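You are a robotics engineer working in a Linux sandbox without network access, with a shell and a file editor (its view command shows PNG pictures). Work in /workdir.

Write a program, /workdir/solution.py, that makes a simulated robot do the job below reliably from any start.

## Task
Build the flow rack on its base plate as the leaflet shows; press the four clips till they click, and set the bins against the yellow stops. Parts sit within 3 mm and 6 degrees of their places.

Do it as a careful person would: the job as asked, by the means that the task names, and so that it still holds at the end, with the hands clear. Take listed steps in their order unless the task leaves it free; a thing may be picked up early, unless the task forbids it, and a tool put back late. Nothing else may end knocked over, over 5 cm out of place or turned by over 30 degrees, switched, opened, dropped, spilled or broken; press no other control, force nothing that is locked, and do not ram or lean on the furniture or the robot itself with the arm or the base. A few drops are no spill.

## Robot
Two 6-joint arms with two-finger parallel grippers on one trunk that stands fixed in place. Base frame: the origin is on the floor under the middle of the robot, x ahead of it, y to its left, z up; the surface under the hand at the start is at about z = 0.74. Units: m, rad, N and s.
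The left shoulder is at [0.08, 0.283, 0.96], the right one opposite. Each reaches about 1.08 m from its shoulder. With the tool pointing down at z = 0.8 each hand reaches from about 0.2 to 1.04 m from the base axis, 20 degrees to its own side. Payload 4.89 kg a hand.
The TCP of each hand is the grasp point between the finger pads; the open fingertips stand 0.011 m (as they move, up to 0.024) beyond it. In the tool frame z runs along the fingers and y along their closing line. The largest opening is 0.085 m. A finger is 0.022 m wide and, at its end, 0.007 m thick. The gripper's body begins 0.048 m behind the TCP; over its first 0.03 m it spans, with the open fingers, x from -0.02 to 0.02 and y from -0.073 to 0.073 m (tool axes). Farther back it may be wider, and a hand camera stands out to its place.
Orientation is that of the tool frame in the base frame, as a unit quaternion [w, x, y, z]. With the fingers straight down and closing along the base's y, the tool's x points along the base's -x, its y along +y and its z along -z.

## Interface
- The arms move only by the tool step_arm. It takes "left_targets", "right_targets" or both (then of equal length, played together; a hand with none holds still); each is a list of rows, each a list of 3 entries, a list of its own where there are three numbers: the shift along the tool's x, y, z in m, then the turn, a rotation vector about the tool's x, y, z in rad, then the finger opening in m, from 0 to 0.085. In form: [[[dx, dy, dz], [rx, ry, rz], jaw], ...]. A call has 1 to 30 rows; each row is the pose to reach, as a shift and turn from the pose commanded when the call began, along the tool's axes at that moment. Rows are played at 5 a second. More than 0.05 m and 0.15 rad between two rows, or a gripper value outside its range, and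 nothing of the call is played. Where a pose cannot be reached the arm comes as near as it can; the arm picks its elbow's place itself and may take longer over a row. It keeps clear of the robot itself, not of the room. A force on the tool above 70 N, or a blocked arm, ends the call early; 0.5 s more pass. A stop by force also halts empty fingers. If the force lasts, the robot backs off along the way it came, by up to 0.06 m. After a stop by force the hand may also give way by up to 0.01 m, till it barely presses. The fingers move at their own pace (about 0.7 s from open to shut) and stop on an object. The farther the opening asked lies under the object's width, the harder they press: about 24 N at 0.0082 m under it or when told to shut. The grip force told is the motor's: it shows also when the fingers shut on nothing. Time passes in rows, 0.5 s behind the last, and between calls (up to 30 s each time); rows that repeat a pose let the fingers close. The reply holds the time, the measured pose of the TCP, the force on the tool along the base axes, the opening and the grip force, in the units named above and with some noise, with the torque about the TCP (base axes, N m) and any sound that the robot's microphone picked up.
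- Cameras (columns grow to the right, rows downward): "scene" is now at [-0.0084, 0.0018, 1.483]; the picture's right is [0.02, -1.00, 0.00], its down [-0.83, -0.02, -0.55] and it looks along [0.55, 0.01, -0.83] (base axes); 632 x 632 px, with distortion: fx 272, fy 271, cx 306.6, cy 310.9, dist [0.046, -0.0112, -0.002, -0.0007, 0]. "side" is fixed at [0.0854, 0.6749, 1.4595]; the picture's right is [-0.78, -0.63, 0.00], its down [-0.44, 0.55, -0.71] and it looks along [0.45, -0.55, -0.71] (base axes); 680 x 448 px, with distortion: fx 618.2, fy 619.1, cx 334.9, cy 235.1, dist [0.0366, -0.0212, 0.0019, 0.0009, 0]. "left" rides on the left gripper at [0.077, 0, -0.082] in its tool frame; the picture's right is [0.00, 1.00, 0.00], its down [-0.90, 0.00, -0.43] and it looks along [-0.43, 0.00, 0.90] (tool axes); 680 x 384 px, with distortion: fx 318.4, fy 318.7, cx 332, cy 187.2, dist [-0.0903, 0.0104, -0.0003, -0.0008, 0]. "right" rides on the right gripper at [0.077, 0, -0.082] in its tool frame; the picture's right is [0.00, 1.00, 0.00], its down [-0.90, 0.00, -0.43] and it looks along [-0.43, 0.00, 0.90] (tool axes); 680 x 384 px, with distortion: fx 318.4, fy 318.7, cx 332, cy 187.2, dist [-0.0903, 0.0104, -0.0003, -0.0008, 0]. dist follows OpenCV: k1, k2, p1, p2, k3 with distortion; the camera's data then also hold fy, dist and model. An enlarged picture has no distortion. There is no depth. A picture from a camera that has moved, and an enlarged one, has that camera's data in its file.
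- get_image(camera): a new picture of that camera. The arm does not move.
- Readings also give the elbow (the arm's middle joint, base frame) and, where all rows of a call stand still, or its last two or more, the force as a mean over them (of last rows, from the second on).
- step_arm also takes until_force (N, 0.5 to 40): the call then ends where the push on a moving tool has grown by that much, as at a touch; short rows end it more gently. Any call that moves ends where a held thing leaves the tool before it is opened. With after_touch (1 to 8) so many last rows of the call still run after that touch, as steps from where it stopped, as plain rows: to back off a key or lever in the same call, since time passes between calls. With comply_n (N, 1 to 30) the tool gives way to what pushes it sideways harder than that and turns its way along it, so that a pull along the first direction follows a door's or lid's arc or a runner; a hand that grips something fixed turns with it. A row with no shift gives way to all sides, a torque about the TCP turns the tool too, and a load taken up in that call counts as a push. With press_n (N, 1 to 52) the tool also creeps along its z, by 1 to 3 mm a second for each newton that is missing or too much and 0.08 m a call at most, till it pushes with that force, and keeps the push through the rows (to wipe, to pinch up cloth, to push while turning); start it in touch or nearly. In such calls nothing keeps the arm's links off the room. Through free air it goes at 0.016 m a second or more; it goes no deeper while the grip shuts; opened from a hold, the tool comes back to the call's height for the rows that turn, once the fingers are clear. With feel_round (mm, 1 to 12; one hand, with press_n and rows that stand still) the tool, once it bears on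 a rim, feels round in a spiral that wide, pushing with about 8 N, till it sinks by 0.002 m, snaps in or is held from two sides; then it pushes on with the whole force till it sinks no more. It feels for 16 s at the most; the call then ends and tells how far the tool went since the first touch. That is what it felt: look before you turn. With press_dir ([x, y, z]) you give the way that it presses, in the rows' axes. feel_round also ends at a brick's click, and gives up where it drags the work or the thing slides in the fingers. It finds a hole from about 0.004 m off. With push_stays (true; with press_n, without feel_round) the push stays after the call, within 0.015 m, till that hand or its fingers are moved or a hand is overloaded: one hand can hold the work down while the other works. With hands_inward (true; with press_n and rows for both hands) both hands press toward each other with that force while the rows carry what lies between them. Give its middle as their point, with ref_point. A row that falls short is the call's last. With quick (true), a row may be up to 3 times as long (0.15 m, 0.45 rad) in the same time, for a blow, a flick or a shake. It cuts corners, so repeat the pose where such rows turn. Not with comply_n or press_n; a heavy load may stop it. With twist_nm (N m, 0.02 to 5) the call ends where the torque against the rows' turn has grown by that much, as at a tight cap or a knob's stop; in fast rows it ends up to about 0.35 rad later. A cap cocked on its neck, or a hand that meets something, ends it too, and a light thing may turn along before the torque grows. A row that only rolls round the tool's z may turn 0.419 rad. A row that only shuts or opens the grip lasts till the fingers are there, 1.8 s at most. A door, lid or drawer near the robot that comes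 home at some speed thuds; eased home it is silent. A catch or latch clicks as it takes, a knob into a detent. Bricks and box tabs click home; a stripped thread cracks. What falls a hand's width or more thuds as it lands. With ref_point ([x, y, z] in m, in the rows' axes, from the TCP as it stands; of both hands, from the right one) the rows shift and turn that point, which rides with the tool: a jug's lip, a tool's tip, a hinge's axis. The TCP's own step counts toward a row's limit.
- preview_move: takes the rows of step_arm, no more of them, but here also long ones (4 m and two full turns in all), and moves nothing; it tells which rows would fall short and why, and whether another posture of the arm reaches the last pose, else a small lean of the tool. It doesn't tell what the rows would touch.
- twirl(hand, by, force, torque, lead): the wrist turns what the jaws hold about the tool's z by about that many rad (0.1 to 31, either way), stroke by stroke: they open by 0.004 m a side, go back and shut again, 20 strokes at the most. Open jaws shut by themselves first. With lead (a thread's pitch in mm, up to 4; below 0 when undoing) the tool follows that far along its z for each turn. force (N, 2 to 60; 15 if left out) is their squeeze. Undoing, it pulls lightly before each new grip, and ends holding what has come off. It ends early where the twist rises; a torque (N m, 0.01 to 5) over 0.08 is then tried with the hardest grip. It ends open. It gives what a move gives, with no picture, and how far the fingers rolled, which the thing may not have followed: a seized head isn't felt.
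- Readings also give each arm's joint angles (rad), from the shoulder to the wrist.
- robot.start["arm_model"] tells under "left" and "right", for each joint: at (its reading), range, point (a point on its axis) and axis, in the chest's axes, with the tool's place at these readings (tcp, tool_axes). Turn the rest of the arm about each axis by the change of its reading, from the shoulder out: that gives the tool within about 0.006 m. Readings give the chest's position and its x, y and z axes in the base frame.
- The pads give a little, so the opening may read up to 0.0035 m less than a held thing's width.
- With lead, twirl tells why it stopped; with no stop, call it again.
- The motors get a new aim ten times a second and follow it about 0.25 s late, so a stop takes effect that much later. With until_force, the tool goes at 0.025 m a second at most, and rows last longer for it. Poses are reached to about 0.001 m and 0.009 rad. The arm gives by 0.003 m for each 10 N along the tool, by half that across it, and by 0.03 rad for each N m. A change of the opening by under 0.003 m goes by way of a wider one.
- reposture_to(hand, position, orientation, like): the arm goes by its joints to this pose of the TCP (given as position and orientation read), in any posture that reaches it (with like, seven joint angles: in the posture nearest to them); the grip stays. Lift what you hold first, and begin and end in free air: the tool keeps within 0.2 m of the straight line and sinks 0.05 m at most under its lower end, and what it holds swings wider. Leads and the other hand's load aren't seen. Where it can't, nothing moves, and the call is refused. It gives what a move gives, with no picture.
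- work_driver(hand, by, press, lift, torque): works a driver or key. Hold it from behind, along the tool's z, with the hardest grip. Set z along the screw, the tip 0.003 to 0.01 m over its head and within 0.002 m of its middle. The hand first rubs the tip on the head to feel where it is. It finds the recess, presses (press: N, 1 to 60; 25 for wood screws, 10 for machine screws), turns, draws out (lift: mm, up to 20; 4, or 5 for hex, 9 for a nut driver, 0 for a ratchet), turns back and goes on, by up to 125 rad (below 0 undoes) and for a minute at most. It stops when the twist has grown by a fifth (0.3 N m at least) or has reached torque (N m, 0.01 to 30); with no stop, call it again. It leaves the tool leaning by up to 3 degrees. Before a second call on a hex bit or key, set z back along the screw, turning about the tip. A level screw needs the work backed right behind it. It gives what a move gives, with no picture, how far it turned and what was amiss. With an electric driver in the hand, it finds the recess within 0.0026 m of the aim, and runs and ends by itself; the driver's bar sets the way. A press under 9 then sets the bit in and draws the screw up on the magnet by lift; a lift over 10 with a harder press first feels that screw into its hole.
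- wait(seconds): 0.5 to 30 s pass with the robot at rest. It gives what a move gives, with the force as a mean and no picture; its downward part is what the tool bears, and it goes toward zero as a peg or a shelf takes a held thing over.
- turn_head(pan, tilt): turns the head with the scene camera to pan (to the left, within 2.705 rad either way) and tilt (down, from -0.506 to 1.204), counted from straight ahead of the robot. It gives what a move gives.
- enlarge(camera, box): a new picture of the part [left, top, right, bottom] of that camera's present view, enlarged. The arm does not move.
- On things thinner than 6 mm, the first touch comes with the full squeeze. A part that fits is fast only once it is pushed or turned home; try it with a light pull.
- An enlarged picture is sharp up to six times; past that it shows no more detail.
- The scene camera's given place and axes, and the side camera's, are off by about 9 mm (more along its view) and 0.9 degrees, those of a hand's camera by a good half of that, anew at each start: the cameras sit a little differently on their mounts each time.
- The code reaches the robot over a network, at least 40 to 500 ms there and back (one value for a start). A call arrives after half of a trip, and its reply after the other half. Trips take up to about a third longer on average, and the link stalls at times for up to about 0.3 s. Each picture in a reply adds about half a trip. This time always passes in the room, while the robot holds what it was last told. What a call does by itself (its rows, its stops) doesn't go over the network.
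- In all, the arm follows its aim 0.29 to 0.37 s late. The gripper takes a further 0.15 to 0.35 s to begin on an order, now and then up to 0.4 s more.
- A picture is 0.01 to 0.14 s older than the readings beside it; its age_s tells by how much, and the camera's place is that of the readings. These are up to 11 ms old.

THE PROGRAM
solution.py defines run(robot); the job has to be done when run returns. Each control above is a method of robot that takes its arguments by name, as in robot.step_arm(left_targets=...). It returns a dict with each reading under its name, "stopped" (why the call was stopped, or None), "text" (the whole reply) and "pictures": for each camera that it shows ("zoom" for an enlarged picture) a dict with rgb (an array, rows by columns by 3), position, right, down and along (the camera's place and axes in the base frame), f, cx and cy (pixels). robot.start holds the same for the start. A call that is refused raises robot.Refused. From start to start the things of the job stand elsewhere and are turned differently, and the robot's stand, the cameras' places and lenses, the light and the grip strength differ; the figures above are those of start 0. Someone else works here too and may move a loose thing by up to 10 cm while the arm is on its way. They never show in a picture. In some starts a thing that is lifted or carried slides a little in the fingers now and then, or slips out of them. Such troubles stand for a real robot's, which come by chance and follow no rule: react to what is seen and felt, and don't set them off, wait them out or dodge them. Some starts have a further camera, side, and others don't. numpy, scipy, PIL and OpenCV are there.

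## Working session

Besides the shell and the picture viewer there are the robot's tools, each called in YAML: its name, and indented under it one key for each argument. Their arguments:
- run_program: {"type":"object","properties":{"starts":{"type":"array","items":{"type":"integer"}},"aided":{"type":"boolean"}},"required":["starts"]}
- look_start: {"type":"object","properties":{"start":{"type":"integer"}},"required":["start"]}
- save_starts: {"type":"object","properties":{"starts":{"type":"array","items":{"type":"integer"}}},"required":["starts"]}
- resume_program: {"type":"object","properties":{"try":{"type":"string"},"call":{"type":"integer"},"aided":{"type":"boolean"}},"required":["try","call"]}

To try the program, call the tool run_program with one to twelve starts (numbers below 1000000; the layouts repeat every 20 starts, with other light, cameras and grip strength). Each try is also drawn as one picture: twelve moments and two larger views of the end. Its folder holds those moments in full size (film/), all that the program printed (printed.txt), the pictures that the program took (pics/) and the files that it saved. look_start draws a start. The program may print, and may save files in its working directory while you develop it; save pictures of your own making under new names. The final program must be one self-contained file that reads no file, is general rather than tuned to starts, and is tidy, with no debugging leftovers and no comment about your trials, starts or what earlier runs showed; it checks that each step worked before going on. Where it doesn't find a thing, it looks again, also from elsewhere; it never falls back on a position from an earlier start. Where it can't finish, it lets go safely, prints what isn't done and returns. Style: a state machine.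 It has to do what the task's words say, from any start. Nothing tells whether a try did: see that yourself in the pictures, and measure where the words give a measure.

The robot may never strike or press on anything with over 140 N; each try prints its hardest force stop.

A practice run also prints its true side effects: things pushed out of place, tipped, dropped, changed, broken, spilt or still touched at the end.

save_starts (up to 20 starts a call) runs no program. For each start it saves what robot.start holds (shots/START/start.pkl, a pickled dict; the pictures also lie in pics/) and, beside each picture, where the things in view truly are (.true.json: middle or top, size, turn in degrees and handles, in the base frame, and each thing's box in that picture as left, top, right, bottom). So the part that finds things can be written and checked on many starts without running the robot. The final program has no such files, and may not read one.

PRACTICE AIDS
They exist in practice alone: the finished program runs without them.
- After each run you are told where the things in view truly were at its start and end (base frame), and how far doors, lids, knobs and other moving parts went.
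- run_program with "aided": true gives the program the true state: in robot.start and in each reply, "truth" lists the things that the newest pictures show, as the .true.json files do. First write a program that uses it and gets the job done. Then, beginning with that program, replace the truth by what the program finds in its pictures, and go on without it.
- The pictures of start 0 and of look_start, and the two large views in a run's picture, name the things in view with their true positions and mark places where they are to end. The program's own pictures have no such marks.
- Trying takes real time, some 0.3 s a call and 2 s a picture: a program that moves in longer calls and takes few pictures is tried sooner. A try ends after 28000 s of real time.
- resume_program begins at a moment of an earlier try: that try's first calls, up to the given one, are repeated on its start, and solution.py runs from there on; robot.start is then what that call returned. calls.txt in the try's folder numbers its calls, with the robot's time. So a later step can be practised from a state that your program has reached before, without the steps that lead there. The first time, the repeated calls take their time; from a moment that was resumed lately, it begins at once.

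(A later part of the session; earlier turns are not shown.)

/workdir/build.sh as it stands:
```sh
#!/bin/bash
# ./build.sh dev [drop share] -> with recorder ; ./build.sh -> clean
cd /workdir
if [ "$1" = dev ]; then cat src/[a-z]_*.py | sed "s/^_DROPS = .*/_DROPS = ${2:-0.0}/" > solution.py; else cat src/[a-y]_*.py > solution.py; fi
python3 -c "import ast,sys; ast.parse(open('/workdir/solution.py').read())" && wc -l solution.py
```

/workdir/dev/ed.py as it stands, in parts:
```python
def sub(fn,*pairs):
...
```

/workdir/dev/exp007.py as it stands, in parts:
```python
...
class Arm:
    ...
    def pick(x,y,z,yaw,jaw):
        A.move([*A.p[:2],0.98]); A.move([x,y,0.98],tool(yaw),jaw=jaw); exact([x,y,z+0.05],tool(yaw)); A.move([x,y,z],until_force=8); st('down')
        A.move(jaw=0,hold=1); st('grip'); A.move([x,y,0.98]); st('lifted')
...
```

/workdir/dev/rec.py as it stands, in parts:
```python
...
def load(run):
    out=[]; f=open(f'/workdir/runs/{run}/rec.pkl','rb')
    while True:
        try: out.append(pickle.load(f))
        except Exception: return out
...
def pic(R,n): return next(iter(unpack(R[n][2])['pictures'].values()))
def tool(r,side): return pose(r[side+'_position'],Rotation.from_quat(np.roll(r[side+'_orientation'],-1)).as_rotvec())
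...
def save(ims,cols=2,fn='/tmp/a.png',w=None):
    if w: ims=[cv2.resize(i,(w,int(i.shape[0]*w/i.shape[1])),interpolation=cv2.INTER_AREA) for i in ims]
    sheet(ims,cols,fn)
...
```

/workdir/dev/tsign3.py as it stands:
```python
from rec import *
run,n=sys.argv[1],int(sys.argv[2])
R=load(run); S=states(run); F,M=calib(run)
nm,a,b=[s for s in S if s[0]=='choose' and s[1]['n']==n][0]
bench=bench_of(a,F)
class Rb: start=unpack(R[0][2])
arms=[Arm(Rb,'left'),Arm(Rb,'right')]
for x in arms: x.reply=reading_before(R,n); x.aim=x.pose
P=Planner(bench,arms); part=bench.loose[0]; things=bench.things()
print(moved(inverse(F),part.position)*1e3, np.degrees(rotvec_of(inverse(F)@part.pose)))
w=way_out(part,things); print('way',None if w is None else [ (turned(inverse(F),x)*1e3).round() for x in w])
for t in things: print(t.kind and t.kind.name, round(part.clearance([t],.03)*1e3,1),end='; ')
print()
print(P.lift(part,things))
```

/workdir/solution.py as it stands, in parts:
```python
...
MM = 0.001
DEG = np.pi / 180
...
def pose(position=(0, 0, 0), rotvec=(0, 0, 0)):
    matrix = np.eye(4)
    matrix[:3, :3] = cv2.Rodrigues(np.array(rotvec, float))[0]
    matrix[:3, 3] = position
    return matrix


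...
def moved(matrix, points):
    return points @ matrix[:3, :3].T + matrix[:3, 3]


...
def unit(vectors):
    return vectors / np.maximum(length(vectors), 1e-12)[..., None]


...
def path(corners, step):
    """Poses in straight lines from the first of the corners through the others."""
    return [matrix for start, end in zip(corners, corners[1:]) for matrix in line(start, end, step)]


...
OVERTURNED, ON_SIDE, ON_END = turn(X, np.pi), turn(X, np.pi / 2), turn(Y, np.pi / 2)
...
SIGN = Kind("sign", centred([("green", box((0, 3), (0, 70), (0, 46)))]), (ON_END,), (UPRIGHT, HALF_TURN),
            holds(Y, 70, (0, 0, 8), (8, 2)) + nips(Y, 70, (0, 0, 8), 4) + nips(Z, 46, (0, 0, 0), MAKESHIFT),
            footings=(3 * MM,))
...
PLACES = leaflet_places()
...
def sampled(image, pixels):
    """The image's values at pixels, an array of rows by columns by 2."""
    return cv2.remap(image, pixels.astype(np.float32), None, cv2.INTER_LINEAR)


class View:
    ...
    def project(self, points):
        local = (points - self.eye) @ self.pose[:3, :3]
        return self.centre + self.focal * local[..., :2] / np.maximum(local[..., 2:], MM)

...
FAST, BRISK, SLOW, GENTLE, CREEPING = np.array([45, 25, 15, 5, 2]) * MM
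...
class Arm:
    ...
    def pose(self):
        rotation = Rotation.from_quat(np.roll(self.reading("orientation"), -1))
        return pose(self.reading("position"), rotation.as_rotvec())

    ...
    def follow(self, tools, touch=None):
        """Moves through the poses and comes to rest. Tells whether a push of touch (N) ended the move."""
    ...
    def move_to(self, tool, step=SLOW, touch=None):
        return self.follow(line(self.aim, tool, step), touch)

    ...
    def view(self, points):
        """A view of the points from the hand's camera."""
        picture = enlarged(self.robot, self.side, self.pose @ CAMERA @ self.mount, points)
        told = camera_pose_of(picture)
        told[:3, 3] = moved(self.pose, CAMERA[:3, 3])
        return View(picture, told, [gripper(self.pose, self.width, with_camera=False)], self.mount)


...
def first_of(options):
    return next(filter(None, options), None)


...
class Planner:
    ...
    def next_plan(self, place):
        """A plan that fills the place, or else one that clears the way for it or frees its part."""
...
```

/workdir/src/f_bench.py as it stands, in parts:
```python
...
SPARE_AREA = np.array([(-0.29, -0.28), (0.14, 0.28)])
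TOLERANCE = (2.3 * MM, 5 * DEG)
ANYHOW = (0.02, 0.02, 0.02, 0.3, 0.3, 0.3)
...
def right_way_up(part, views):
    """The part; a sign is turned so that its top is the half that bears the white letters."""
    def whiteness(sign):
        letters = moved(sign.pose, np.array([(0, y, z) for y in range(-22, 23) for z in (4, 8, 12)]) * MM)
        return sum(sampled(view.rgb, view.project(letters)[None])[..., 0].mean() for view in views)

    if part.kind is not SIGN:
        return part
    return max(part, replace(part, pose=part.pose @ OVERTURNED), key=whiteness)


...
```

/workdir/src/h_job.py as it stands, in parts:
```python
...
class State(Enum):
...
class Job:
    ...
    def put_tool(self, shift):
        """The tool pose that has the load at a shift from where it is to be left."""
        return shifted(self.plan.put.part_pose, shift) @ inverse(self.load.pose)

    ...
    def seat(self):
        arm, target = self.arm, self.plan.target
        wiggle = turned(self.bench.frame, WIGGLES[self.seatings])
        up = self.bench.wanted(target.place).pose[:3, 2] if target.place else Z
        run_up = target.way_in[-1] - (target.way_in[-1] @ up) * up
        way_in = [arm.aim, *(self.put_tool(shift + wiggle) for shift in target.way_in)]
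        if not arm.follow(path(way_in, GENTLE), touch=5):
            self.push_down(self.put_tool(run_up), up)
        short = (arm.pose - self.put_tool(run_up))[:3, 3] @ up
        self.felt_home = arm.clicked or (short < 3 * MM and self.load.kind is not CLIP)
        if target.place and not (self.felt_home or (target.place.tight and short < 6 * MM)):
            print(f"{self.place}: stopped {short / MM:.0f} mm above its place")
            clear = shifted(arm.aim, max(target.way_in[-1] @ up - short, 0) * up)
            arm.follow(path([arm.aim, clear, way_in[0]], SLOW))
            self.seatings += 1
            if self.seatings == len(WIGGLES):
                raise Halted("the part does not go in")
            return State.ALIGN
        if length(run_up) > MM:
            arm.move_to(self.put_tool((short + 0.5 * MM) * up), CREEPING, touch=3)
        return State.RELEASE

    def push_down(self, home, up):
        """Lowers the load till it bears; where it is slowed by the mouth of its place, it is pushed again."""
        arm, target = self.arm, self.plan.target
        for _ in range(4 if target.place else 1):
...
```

```bash
cd /workdir/dev && cat ../src/d_vision.py
```

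```text
# ------------------------------------------------------------------------------------------ vision

COLOURS = ("black", "blue", "green", "grey", "red", "steel", "yellow")
DIRECTIONS = 8
MARGIN = 100
PATCH = 0.06
ON_LEVEL = (0.02, 0.02, 0, 0, 0, 0.3)


def ramp(values, low, high):
    return np.clip((values - low) / (high - low), 0, 1)


def sampled(image, pixels):
    """The image's values at pixels, an array of rows by columns by 2."""
    return cv2.remap(image, pixels.astype(np.float32), None, cv2.INTER_LINEAR)


class View:
    """A picture without distortion, with its camera's pose and the fingers that stand in it.

    The mount is how the camera truly sits against the pose that is told for it.
    """

    def __init__(self, picture, camera_pose, fingers=(), mount=np.eye(4)):
        self.rgb = cv2.GaussianBlur(picture["rgb"].astype(np.float32), (0, 0), 0.8)
        self.focal = picture["f"]
        self.centre = np.array([picture["cx"], picture["cy"]]) - 0.5
        self.size = np.array(self.rgb.shape[1::-1])
        self.told_pose = camera_pose
        self.pose = camera_pose @ mount
        self.fingers = list(fingers)
        self.coarse = {}
        self.slopes = [cv2.Scharr(self.rgb, -1, *order, scale=1 / 32) for order in ((1, 0), (0, 1))]

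    @property
    def eye(self):
        return self.pose[:3, 3]

    def project(self, points):
        local = (points - self.eye) @ self.pose[:3, :3]
        return self.centre + self.focal * local[..., :2] / np.maximum(local[..., 2:], MM)

    def point_at(self, pixel, height):
        """The point at this height that the pixel shows."""
        ray = turned(self.pose, np.append((pixel - self.centre) / self.focal, 1))
        return self.eye + ray * (height - self.eye[2]) / ray[2]

    def scale(self, point):
        """Pixels per metre at the point."""
        return self.focal / max((point - self.eye) @ self.pose[:3, 2], 0.03)

    @cached_property
    def colours(self):
        """For each colour, a picture of how well it matches; the blue table sets the balance."""
        red, green, blue = self.rgb.transpose(2, 0, 1)
        table = (blue > 1.5 * red) & (green > 1.3 * red) & (blue > green) & (blue < 1.45 * green)
        if table.mean() > 0.01:
            gain = np.array([0.53, 1, 1.32]) / np.median(self.rgb[table], 0)
        else:
            gain = 1 / 120
        balanced = (self.rgb * gain + 0.02).astype(np.float32)
        red, green, blue = balanced.transpose(2, 0, 1)
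        warmth, coolness, value = red / green, blue / green, balanced.max(2)
        paleness = balanced.min(2) / value
        violet = coolness + 0.7 * np.maximum(warmth, 0.53)
        grey = ramp(paleness, 0.6, 0.75) * ramp(value, 0.5, 0.7)
        return {"grey": grey, "steel": grey,
                "blue": ramp(violet, 1.77, 1.89) * ramp(warmth, 1.1, 0.95) * ramp(value, 0.25, 0.4),
                "black": ramp(value, 0.8, 0.6) * ramp(warmth, 1.5, 1.25) * ramp(coolness, 0.6, 0.8),
                "red": ramp(warmth, 1.2, 1.5) * ramp(coolness, 0.45, 0.65),
                "yellow": ramp(coolness, 0.88, 0.72) * ramp(warmth, 0.82, 0.95) * ramp(warmth, 1.9, 1.6),
                "green": ramp(warmth, 0.85, 0.72) * ramp(coolness, 1.05, 0.92)}

    @cached_property
    def layers(self):
        """Pictures of the edge strength in each direction, then those of the colours."""
        dx, dy = self.slopes
        xx, yy, xy = (dx * dx).sum(2), (dy * dy).sum(2), (dx * dy).sum(2)
        angle = 0.5 * np.arctan2(2 * xy, xx - yy)
        size = np.maximum(np.sqrt(xx + yy) - 1.5, 0)
        edges = [size / (size + 6) * np.cos(angle - k * np.pi / DIRECTIONS) ** 8 for k in range(DIRECTIONS)]
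        return edges + [self.colours[name] for name in COLOURS]

    def coarse_layers(self, shrink):
        """The layers made smaller, with widened edges and a margin."""
        if shrink not in self.coarse:
            spread = np.ones((2 * int(1.4 * shrink + 0.5) + 1,) * 2)
            layers = [cv2.dilate(layer, spread) for layer in self.layers[:DIRECTIONS]]
            layers = [cv2.resize(layer, None, fx=1 / shrink, fy=1 / shrink, interpolation=cv2.INTER_AREA)
                      for layer in layers + self.layers[DIRECTIONS:]]
            self.coarse[shrink] = np.pad((255 * np.array(layers)).astype(np.uint8),
                                         ((0, 0), (MARGIN, MARGIN), (MARGIN, MARGIN)), constant_values=90)
        return self.coarse[shrink]

    def colour_at(self, points, colour):
        return sampled(self.colours[colour], self.project(points)[None])[0]

    def shows(self, points, blockers=()):
        """Whether each point is in the picture and not behind the fingers or a blocker."""
        pixels = self.project(points)
        seen = ((pixels > 3) & (pixels < self.size - 4)).all(1)
        rays = unit(points - self.eye)
        for blocker in [*self.fingers, *blockers]:
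            near = seen & (length(np.cross(rays, blocker.position - self.eye)) < blocker.shape.radius)
            if near.any():
                seen[near] = ~blocker.hides(points[near] - 4 * MM * rays[near], self.eye, 0.7 * MM)
        return seen

    def edge_matches(self, thing, chosen, reach):
        """For chosen edge points of the thing: the nearby edge pixel, its normal and its strength."""
        points, directions = (values[chosen] for values in thing.shape.edges[:2])
        pixels = self.project(moved(thing.pose, points))
        along = unit(self.project(moved(thing.pose, points + MM * directions)) - pixels)
        normals = along[:, ::-1] * (1, -1)
        steps = np.arange(-np.ceil(reach) - 1, np.ceil(reach) + 2)
        lines = pixels[:, None] + steps[:, None] * normals[:, None]
        slopes = np.stack([sampled(slope, lines) for slope in self.slopes], -1)
        across = length(np.einsum("nscd,nd->nsc", slopes, normals))
        askew = length(np.einsum("nscd,nd->nsc", slopes, along))
        clean = np.maximum(across - 1.5 * askew - 0.5, 0)[:, 1:-1]
        before, here, after = across[:, :-2], across[:, 1:-1], across[:, 2:]
        strength = clean / (clean + 4) * ((here >= before) & (here > after))
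        best = np.argmax(strength * np.exp(-0.5 * (steps[1:-1] / reach) ** 2), 1)
        index = np.arange(len(best)), best
        fraction = 0.5 * (after - before)[index] / np.maximum((2 * here - before - after)[index], 1e-3)
        offsets = steps[1:-1][best] + np.clip(fraction, -0.5, 0.5)
        return pixels + offsets[:, None] * normals, normals, strength[index]


@lru_cache(maxsize=20000)
def facing(shape, eye):
    """Indices of the shape's edge points, of its outline and of its skin points seen from the eye."""
    eye = np.array(eye)
    points, _, first, second = shape.edges
    fronts = [np.sum((eye - points) * normals, 1) > 0 for normals in (first, second)]
    on_outline = fronts[0] != fronts[1]
    creased = fronts[0] & fronts[1] & (np.sum(first * second, 1) < 0.8)
    edges = np.flatnonzero(on_outline | creased)
    edges = edges[~shape.hides(points[edges], eye, -0.05 * MM)]
    points, normals, colours = shape.skin
    squareness = np.sum(unit(eye - points) * normals, 1)
    lots = np.arange(len(points)) * 0.618034 % 1
    skin = np.concatenate([thinned(np.flatnonzero((squareness > lots) & (colours == colour)), 90)
                           for colour in COLOURS])
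    skin = skin[~shape.hides(points[skin], eye, -0.05 * MM)]
    return edges, edges[on_outline[edges]], skin


def without_gloss(shape_pose, shape, skin):
    """The skin points that show their colour: level black mirrors the lamps, steep steel the table."""
    _, normals, colours = shape.skin
    level = normals[skin] @ shape_pose[2, :3] > 0.93
    return skin[colours[skin] != np.where(level, "black", "steel")]


def seen_edges(view, thing, blockers):
    edges = facing(thing.shape, tuple(moved(inverse(thing.pose), view.eye).round(3)))[0]
    return edges[view.shows(moved(thing.pose, thing.shape.edges[0][edges]), blockers)]


def edge_misfit(view, thing_pose, points, targets, normals):
    """How far, in pixels, the model's edge points lie off the picture's edges."""
    return np.sum((view.project(moved(thing_pose, points)) - targets) * normals, 1)


def fit(thing, views, freedom, blockers=(), reaches=(4, 2.5, 1.5, 1), axes=np.eye(4)):
    """The thing moved so that its edges meet those in the views.

    Freedom tells how far it may be off in each of the three shifts and three turns about the axes.
    Edges are sought within each of the reaches (mm) in turn.
    """
    free = np.flatnonzero(freedom)
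    basis = np.diag(np.array(freedom, float))[free]
    change = np.zeros(len(free))
    for reach in reaches:
        now = thing.at(nudged(thing.pose, change @ basis, axes))
        matches = []
        for view in views:
            chosen = seen_edges(view, now, blockers)
            if len(chosen) > 10:
                pixels = max(reach * MM * view.scale(now.position), 1.5)
                matches.append((view, pixels, thing.shape.edges[0][chosen],
                                *view.edge_matches(now, chosen, pixels)))
        for _ in range(3):
            poses = [nudged(thing.pose, (change + step) @ basis, axes)
                     for step in [0, *1e-3 * np.eye(len(free))]]
            normal_matrix, pull = 4 * np.eye(len(free)), -4 * change
            for view, pixels, points, targets, normals, strength in matches:
                misfit, *others = [edge_misfit(view, p, points, targets, normals) for p in poses]
                slopes = (np.array(others) - misfit) / 1e-3
                weights = strength ** 2 / (1 + (misfit / (0.4 * pixels)) ** 2)
                normal_matrix += (slopes * weights) @ slopes.T
                pull -= (slopes * weights) @ misfit
            change = change + np.linalg.solve(normal_matrix, pull)
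    return thing.at(nudged(thing.pose, change @ basis, axes))


def coverage(thing, views, blockers=()):
    """The share of the thing that lies in sight in at least one of the views."""
    points = moved(thing.pose, thinned(thing.shape.skin[0], 60))
    return np.any([view.shows(points, blockers) for view in views], 0).mean()


def rated(thing, views, blockers=(), tolerance=MM):
    """The thing with its score: from 0 to 1, how well its outline and colours agree with the views."""
    shape = thing.shape
    strengths, matches = [np.zeros(8)], {}
    for view in views:
        _, outline, skin = facing(shape, tuple(moved(inverse(thing.pose), view.eye).round(3)))
        seen = outline[view.shows(moved(thing.pose, shape.edges[0][outline]), blockers)]
        if len(seen) < 10:
            continue
        pixels = max(tolerance * view.scale(thing.position), 2)
        targets, normals, strength = view.edge_matches(thing, seen, pixels)
        misfit = edge_misfit(view, thing.pose, shape.edges[0][seen], targets, normals)
        strengths.append(np.minimum(1.6 * strength, 1) * np.exp(-(misfit / pixels) ** 2))
        skin = without_gloss(thing.pose, shape, skin)
        points, paints = moved(thing.pose, shape.skin[0][skin]), shape.skin[2][skin]
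        shown = view.shows(points, blockers)
        for paint in set(paints[shown]):
            matches.setdefault(paint, [1, 1]).extend(view.colour_at(points[shown & (paints == paint)], paint))
    colours = np.prod([ramp(np.mean(values), -0.1, 0.75) for values in matches.values()])
    return Thing(shape, thing.pose, thing.kind, float(np.concatenate(strengths).mean() * colours))


def slide_model(view, thing, headings, reach):
    """The thing at the heading and the place within reach where it best meets a coarse picture."""
    shape = thing.shape
    cell = max(1.2 * MM, shape.radius / 65, reach / 45)
    shrink = max(round(2 * cell * view.scale(thing.position)) / 2, 1)
    half = min(int(reach * view.scale(thing.position) / shrink) + 1, MARGIN // 2 - 1)
    layers = view.coarse_layers(shrink)
    windows = np.lib.stride_tricks.sliding_window_view(layers, (2 * half + 1,) * 2, axis=(1, 2))

    def response(layer, pixels):
        corners = np.round((pixels + 0.5) / shrink - 0.5).astype(int) + MARGIN - half
        columns, rows = np.clip(corners, 0, np.array(windows.shape[2:0:-1]) - 1).T
        return (windows[layer, rows, columns].sum(0, dtype=np.uint16) / 255 + 0.8) / (len(pixels) + 1)

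    best = thing.at(thing.pose)
    for heading in headings:
        trial = nudged(thing.pose, heading * np.eye(6)[5])
        _, outline, skin = facing(shape, tuple((moved(inverse(trial), view.eye) / 0.03).round() * 0.03))
        outline, skin = thinned(outline, 120), thinned(without_gloss(trial, shape, skin), 40)
        scores = response(DIRECTIONS + np.searchsorted(COLOURS, shape.skin[2][skin]),
                          view.project(moved(trial, shape.skin[0][skin])))
        if scores.max() < 0.2:
            break
        if scores.max() < max(best.score, 0.5):
            continue
        points, directions = (values[outline] for values in shape.edges[:2])
        pixels = view.project(moved(trial, points))
        along = view.project(moved(trial, points + MM * directions)) - pixels
        layer = np.round(np.arctan2(-along[:, 0], along[:, 1]) * DIRECTIONS / np.pi).astype(int)
        scores = np.minimum(1.15 * scores, 1) * response(layer % DIRECTIONS, pixels)
        if scores.max() > best.score:
            shift = (np.array(np.unravel_index(scores.argmax(), scores.shape))[::-1] - half) * shrink
            trial[:3, 3] = view.point_at(view.project(thing.position) + shift, thing.position[2])
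            best = Thing(shape, trial, thing.kind, scores.max())
    return best


def search_patch(views, guess, reach=0.65 * PATCH):
    """Rough finds, each with its view, of a thing tilted like the guess, near it and at any heading."""
    kind = guess.kind
    step = min(15 * DEG, max(7 * MM / guess.shape.radius, 3 * DEG))
    up = turned(inverse(guess.pose), Z)
    alike = np.sum(kind.likenesses[:, :3, :3] @ up @ up > 0.999)
    showing = [view for view in views if view.shows(guess.position[None])[0]]
    showing.sort(key=lambda view: np.abs(view.project(guess.position) / view.size - 0.5).max())
    for view in showing[:2]:
        rough = slide_model(view, guess, np.arange(0, 2 * np.pi / alike, step), reach)
        if rough.score > 0.25:
            yield slide_model(view, rough, np.linspace(-step, step, 7), 10 * MM), view


def undrawn(view, things):
    """A picture that is 0 along the edges that the things account for, and 1 elsewhere."""
    picture = np.ones(view.rgb.shape[:2], np.float32)
    for thing in things:
        strokes = np.stack(edge_strokes(view, thing, seen_edges(view, thing, set(things) - {thing})), 1)
        width = round(2.5 * MM * view.focal / length(thing.position - view.eye)) + 2
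        cv2.polylines(picture, strokes.round().astype(np.int32), False, 0, width)
    return picture


def own_evidence(thing, view, others):
    """From 0 to 1, how well the thing's edges show in their weakest direction, apart from the others' edges."""
    seen, pixels = seen_edges(view, thing, others), max(MM * view.scale(thing.position), 2)
    if len(seen) < 10:
        return 0.0
    targets, normals, strength = view.edge_matches(thing, seen, pixels)
    angles = np.arctan2(normals[:, 1], normals[:, 0]) - np.arange(DIRECTIONS)[:, None] * np.pi / DIRECTIONS
    weights = np.cos(angles) ** 8 * sampled(undrawn(view, others), targets[None]) / len(seen)
    return np.min((weights @ np.minimum(1.6 * strength, 1) + 0.008) / (weights.sum(1) + 0.02))


def strangeness(view, things, kind):
    """A picture of how much the things leave unexplained that could be a part of this kind."""
    outside = np.ones(view.rgb.shape[:2], np.float32)
    for thing in things:
        for _, corners in thing.shape.solids[thing.kind in (PLATE, None):]:
            outline = cv2.convexHull(view.project(moved(thing.pose, corners)).round().astype(np.int32))
            cv2.fillConvexPoly(outside, outline, 0.1 if thing.kind is LEAFLET else 0.4)
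    slope = length(np.concatenate(view.slopes, 2))
    sharp = ramp(slope - 1.3 * cv2.GaussianBlur(slope, (0, 0), 3), 0.5, 3)
    colour = kind.shape.solids[0][0]
    scale = view.focal / length(things[0].position - view.eye)
    coloured = np.maximum(view.colours[colour], 0.6 * (colour == "steel"))
    edges, area = (cv2.GaussianBlur(image * outside, (0, 0), 0.4 * min(kind.shape.radius, 0.05) * scale)
                   for image in (sharp * undrawn(view, things), coloured))
    return np.sqrt(edges * area * scale)


def edge_strokes(view, thing, chosen):
    """The pixels where the bits of edge round the chosen edge points begin, and those where they end."""
    points, directions = (values[chosen] for values in thing.shape.edges[:2])
    return [view.project(moved(thing.pose, points + way * thing.shape.spacing * directions)) for way in (-0.5, 0.5)]


def best_of(things):
    return max(things, key=lambda thing: thing.score)


def explained(thing, views, blockers):
    """The length of the pictures' edges that the thing accounts for, counting each edge pixel once."""
    total = 1e-9
    for view in views:
        seen, scale = seen_edges(view, thing, blockers), view.scale(thing.position)
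        if len(seen) > 10:
            pixels = max(0.5 * MM * scale, 1.2)
            targets, normals, strength = view.edge_matches(thing, seen, pixels)
            misfit = edge_misfit(view, thing.pose, thing.shape.edges[0][seen], targets, normals)
            strength *= np.exp(-(misfit / pixels) ** 2)
            ends = edge_strokes(view, thing, seen)
            strokes = targets + np.linspace(-0.5, 0.5, 25)[:, None, None] * (ends[1] - ends[0])
            canvas = np.zeros(view.size)
            np.maximum.at(canvas, tuple(np.clip(strokes.round(), 0, view.size - 1).astype(int).T),
                          strength[:, None])
            total += canvas.sum() / view.focal
    return total


def best_fit(guesses, views, freedom, blockers=(), **options):
    """Of the fits that start from each of the guesses, the one that agrees best with the views."""
    fits = [rated(fit(guess, views, freedom, blockers, **options), views, blockers) for guess in guesses]
    if len(fits) == 1:
        return fits[0]
    return max(fits, key=lambda thing: thing.score ** 0.3 * explained(thing, views, blockers))


def deviation(thing, wanted):
    """How far a part is from a pose, and by what angle, leaving out turns that make no difference."""
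    kind, step = thing.kind, inverse(wanted) @ thing.pose
    if kind.spin_axis is None:
        return length(step[:3, 3]), min(apart(twin, step)[1] for twin in kind.twins)
    return length(step[:3, 3]), np.arcsin(min(length(np.cross(turned(step, kind.spin_axis), kind.spin_axis)), 1))


def distinct(finds, count):
    """The best finds, leaving out those that repeat a better one."""
    kept = []
    for find in sorted(finds, key=lambda thing: -thing.score):
        if len(kept) < count and not any(np.less(deviation(find, other.pose), (8 * MM, 0.2)).all()
                                         for other in kept):
            kept.append(find)
    return kept


def camera_pose_of(picture):
    axes = np.column_stack([picture[name] for name in ("right", "down", "along")])
    return pose(picture["position"], rotvec_of(axes))


def enlarged(robot, camera, camera_pose, points):
    """An enlarged picture from the camera that takes in the points, as far as its view goes."""
    lens = robot.start["pictures"][camera]
    size = np.array(lens["rgb"].shape[1::-1])
    local = moved(inverse(camera_pose), points)
    pixels = (lens["cx"], lens["cy"]) + lens["f"] * local[:, :2] / np.maximum(local[:, 2:], 0.02)
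    low = np.clip(pixels.min(0), 0, size - 60)
    high = np.clip(pixels.max(0), low + 60, size)
    return robot.enlarge(camera=camera, box=[int(edge) for edge in (*low, *high)])["pictures"]["zoom"]


def around(points, margin):
    """The points, each moved by the margin to four sides."""
    return (np.reshape(points, (-1, 1, 3)) + margin * np.array([X, -X, Y, -Y])).reshape(-1, 3)
```

```bash
cd /workdir/dev && OMP_NUM_THREADS=1 python3 rec.py 027_start64 506 540 | cut -c1-170 | grep -n enlarge; OMP_NUM_THREADS=1 python3 - <<'EOF'
from rec import *
R=load('027_start64')
ns=[n for n in range(509,541) if R[n][0]=='enlarge']
ims=[]
for n in ns[:6]:
    im=pic(R,n)['rgb'].copy(); cv2.putText(im,str(n),(5,20),0,0.7,(255,255,0),2); ims.append(im)
save(ims,3,w=450)
EOF
```

```text
1:506 enlarge {'camera': 'right', 'box': [154, 232, 449, 311]}
6:511 enlarge {'camera': 'right', 'box': [230, 130, 401, 191]}
11:516 enlarge {'camera': 'right', 'box': [262, 69, 379, 181]}
15:520 enlarge {'camera': 'right', 'box': [261, 69, 381, 177]}
18:523 enlarge {'camera': 'right', 'box': [171, 3, 467, 210]}
21:526 enlarge {'camera': 'right', 'box': [172, 4, 469, 209]}
25:530 enlarge {'camera': 'right', 'box': [185, 5, 457, 225]}
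28:533 enlarge {'camera': 'right', 'box': [255, 66, 385, 180]}
32:537 enlarge {'camera': 'right', 'box': [259, 66, 385, 184]}
35:540 enlarge {'camera': 'right', 'box': [256, 66, 386, 180]}
```

View /tmp/a.png

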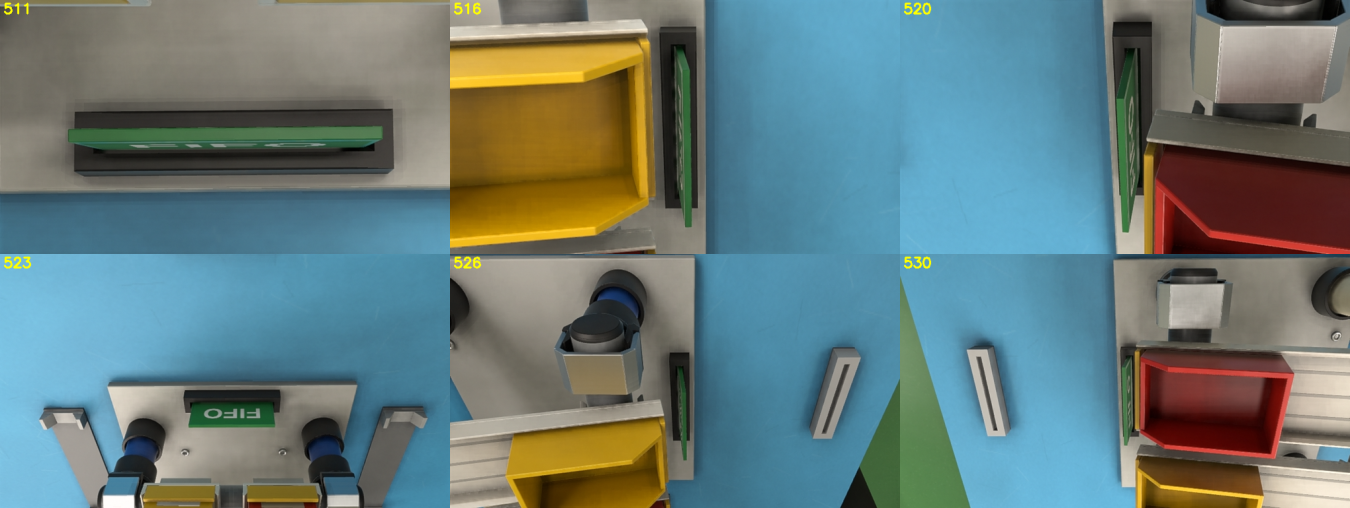

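```bash
cd /workdir/dev && cat > /tmp/e.py <<'EOF'
import sys; sys.path.insert(0,'/workdir/dev')
from ed import sub
sub('f_bench.py',
'''    """The part; a sign is turned so that its top is the half that bears the white letters."""
    def whiteness(sign):
        letters = moved(sign.pose, np.array([(0, y, z) for y in range(-22, 23) for z in (4, 8, 12)]) * MM)
        return sum(sampled(view.rgb, view.project(letters)[None])[..., 0].mean() for view in views)

    if part.kind is not SIGN:
        return part
    return max(part, replace(part, pose=part.pose @ OVERTURNED), key=whiteness)
''',
'''    """The part; the top of a sign that has fallen over is the half that bears the white letters."""
    def whiteness(sign):
        letters = moved(sign.pose, np.array([(0, y, z) for y in range(-22, 23) for z in (4, 8, 12)]) * MM)
        return sum(abs(unit(view.eye - sign.position) @ sign.pose[:3, 0])
                   * sampled(view.rgb, view.project(letters)[None])[..., 0].mean() for view in views)

    if part.kind is not SIGN:
        return part
    ways = part, replace(part, pose=part.pose @ OVERTURNED)
    return first_of(sign for sign in ways if sign.pose[2, 2] > 0.9) or max(ways, key=whiteness)
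''',
'TOLERANCE = (2.3 * MM, 5 * DEG)','TOLERANCE = (2.3 * MM, 4.5 * DEG)')
sub('h_job.py',
'''            arm.move_to(self.put_tool((short + 0.5 * MM) * up), CREEPING, touch=3)
        return State.RELEASE
''',
'''            arm.move_to(self.put_tool((short + 0.5 * MM) * up), CREEPING, touch=3)
        elif target.place and self.load.kind is SIGN:  # Left under strain, it would tip over in its wide slot.
            eased = [self.put_tool((short + lift) * up) for lift in (2 * MM, 0.4 * MM)]
            arm.follow(path([arm.aim, *eased], CREEPING / 2))
        return State.RELEASE
''')
EOF
python3 /tmp/e.py && cat >> tsign3.py <<'EOF'
part=right_way_up(part,[]); bench.loose=[part]
pl=P.next_plan(PLACES[18]); print(pl and (pl.arm.side,pl.hold.cost,np.degrees(np.arccos(-pl.pick.tool[2,2])),np.degrees(np.arccos(-pl.put.tool[2,2])),pl.pick.gap,pl.put.gap))
EOF
OMP_NUM_THREADS=1 python3 tsign3.py 027_start64 544; cd .. && ./build.sh dev && wc -l solution.py
```

```text
[-107.3627    0.1069   30.3928] [-179.5624    0.0374   -8.9545]
way []
base plate -6.5; None 30.0; None 30.0; None 30.0; leaflet 30.0; cream post 30.0; cream post 30.0; blue post 30.0; blue post 30.0; saddle 30.0; saddle 30.0; saddle 30.0; saddle 30.0; rail 30.0; rail 30.0; clip 30.0; clip 30.0; clip 30.0; clip 30.0; track 30.0; track 30.0; yellow bin 30.0; red bin 30.0; sign -0.0; 
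None
('right', 1.5, np.float64(50.7100890467894), np.float64(45.0), np.float64(0.006), np.float64(0.006))
2367 solution.py
2367 solution.py
```

```bash
cd /workdir && ./build.sh && grep -c "" solution.py && grep -n "pickle\|open(" solution.py | head; cat dev/tdev.py; ls runs/027_start64
```

```text
2244 solution.py
2244
1123:    def ease_open(self, jaw):
1510:    def is_open(way):
2134:            arm.ease_open(plan.put.jaw)
"""tdev.py runs: measured deviation of placed parts, and true end offsets in the rack frame"""
from rec import *
from collections import defaultdict
D=defaultdict(list); T=defaultdict(list)
for run in sys.argv[1:]:
    R=load(run); S=states(run); F,M=calib(run); b=S[-1][2]
    for i,t in b['placed'].items():
        pl=PLACES[i]; t=TH(t); d=deviation(t,F@pl.pose); key=pl.kind.name+(pl.where if pl.kind is TRACK else '')
        D[key].append((d[0]*1e3,np.degrees(d[1])))
        tr=true_of(R,b['n'],t)
        if tr is not None: T[key].append(np.r_[(moved(inverse(F),tr)-pl.pose[:3,3])*1e3,turned(inverse(F),t.position-tr)*1e3])
for k in D:
    t=np.array(T[k]); print(f'{k:12s} measured max',np.max(D[k],0).round(1),'true mean',t[:,:3].mean(0).round(1),'sd',t[:,:3].std(0).round(1),'max',length(t[:,:3]).max().round(1),'belief err sd',t[:,3:].std(0).round(1),'mean',t[:,3:].mean(0).round(1))
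calls.txt
film
film.png
frame.npy
log.txt
pics
printed.txt
rec.pkl
solution.py
states.pkl
```

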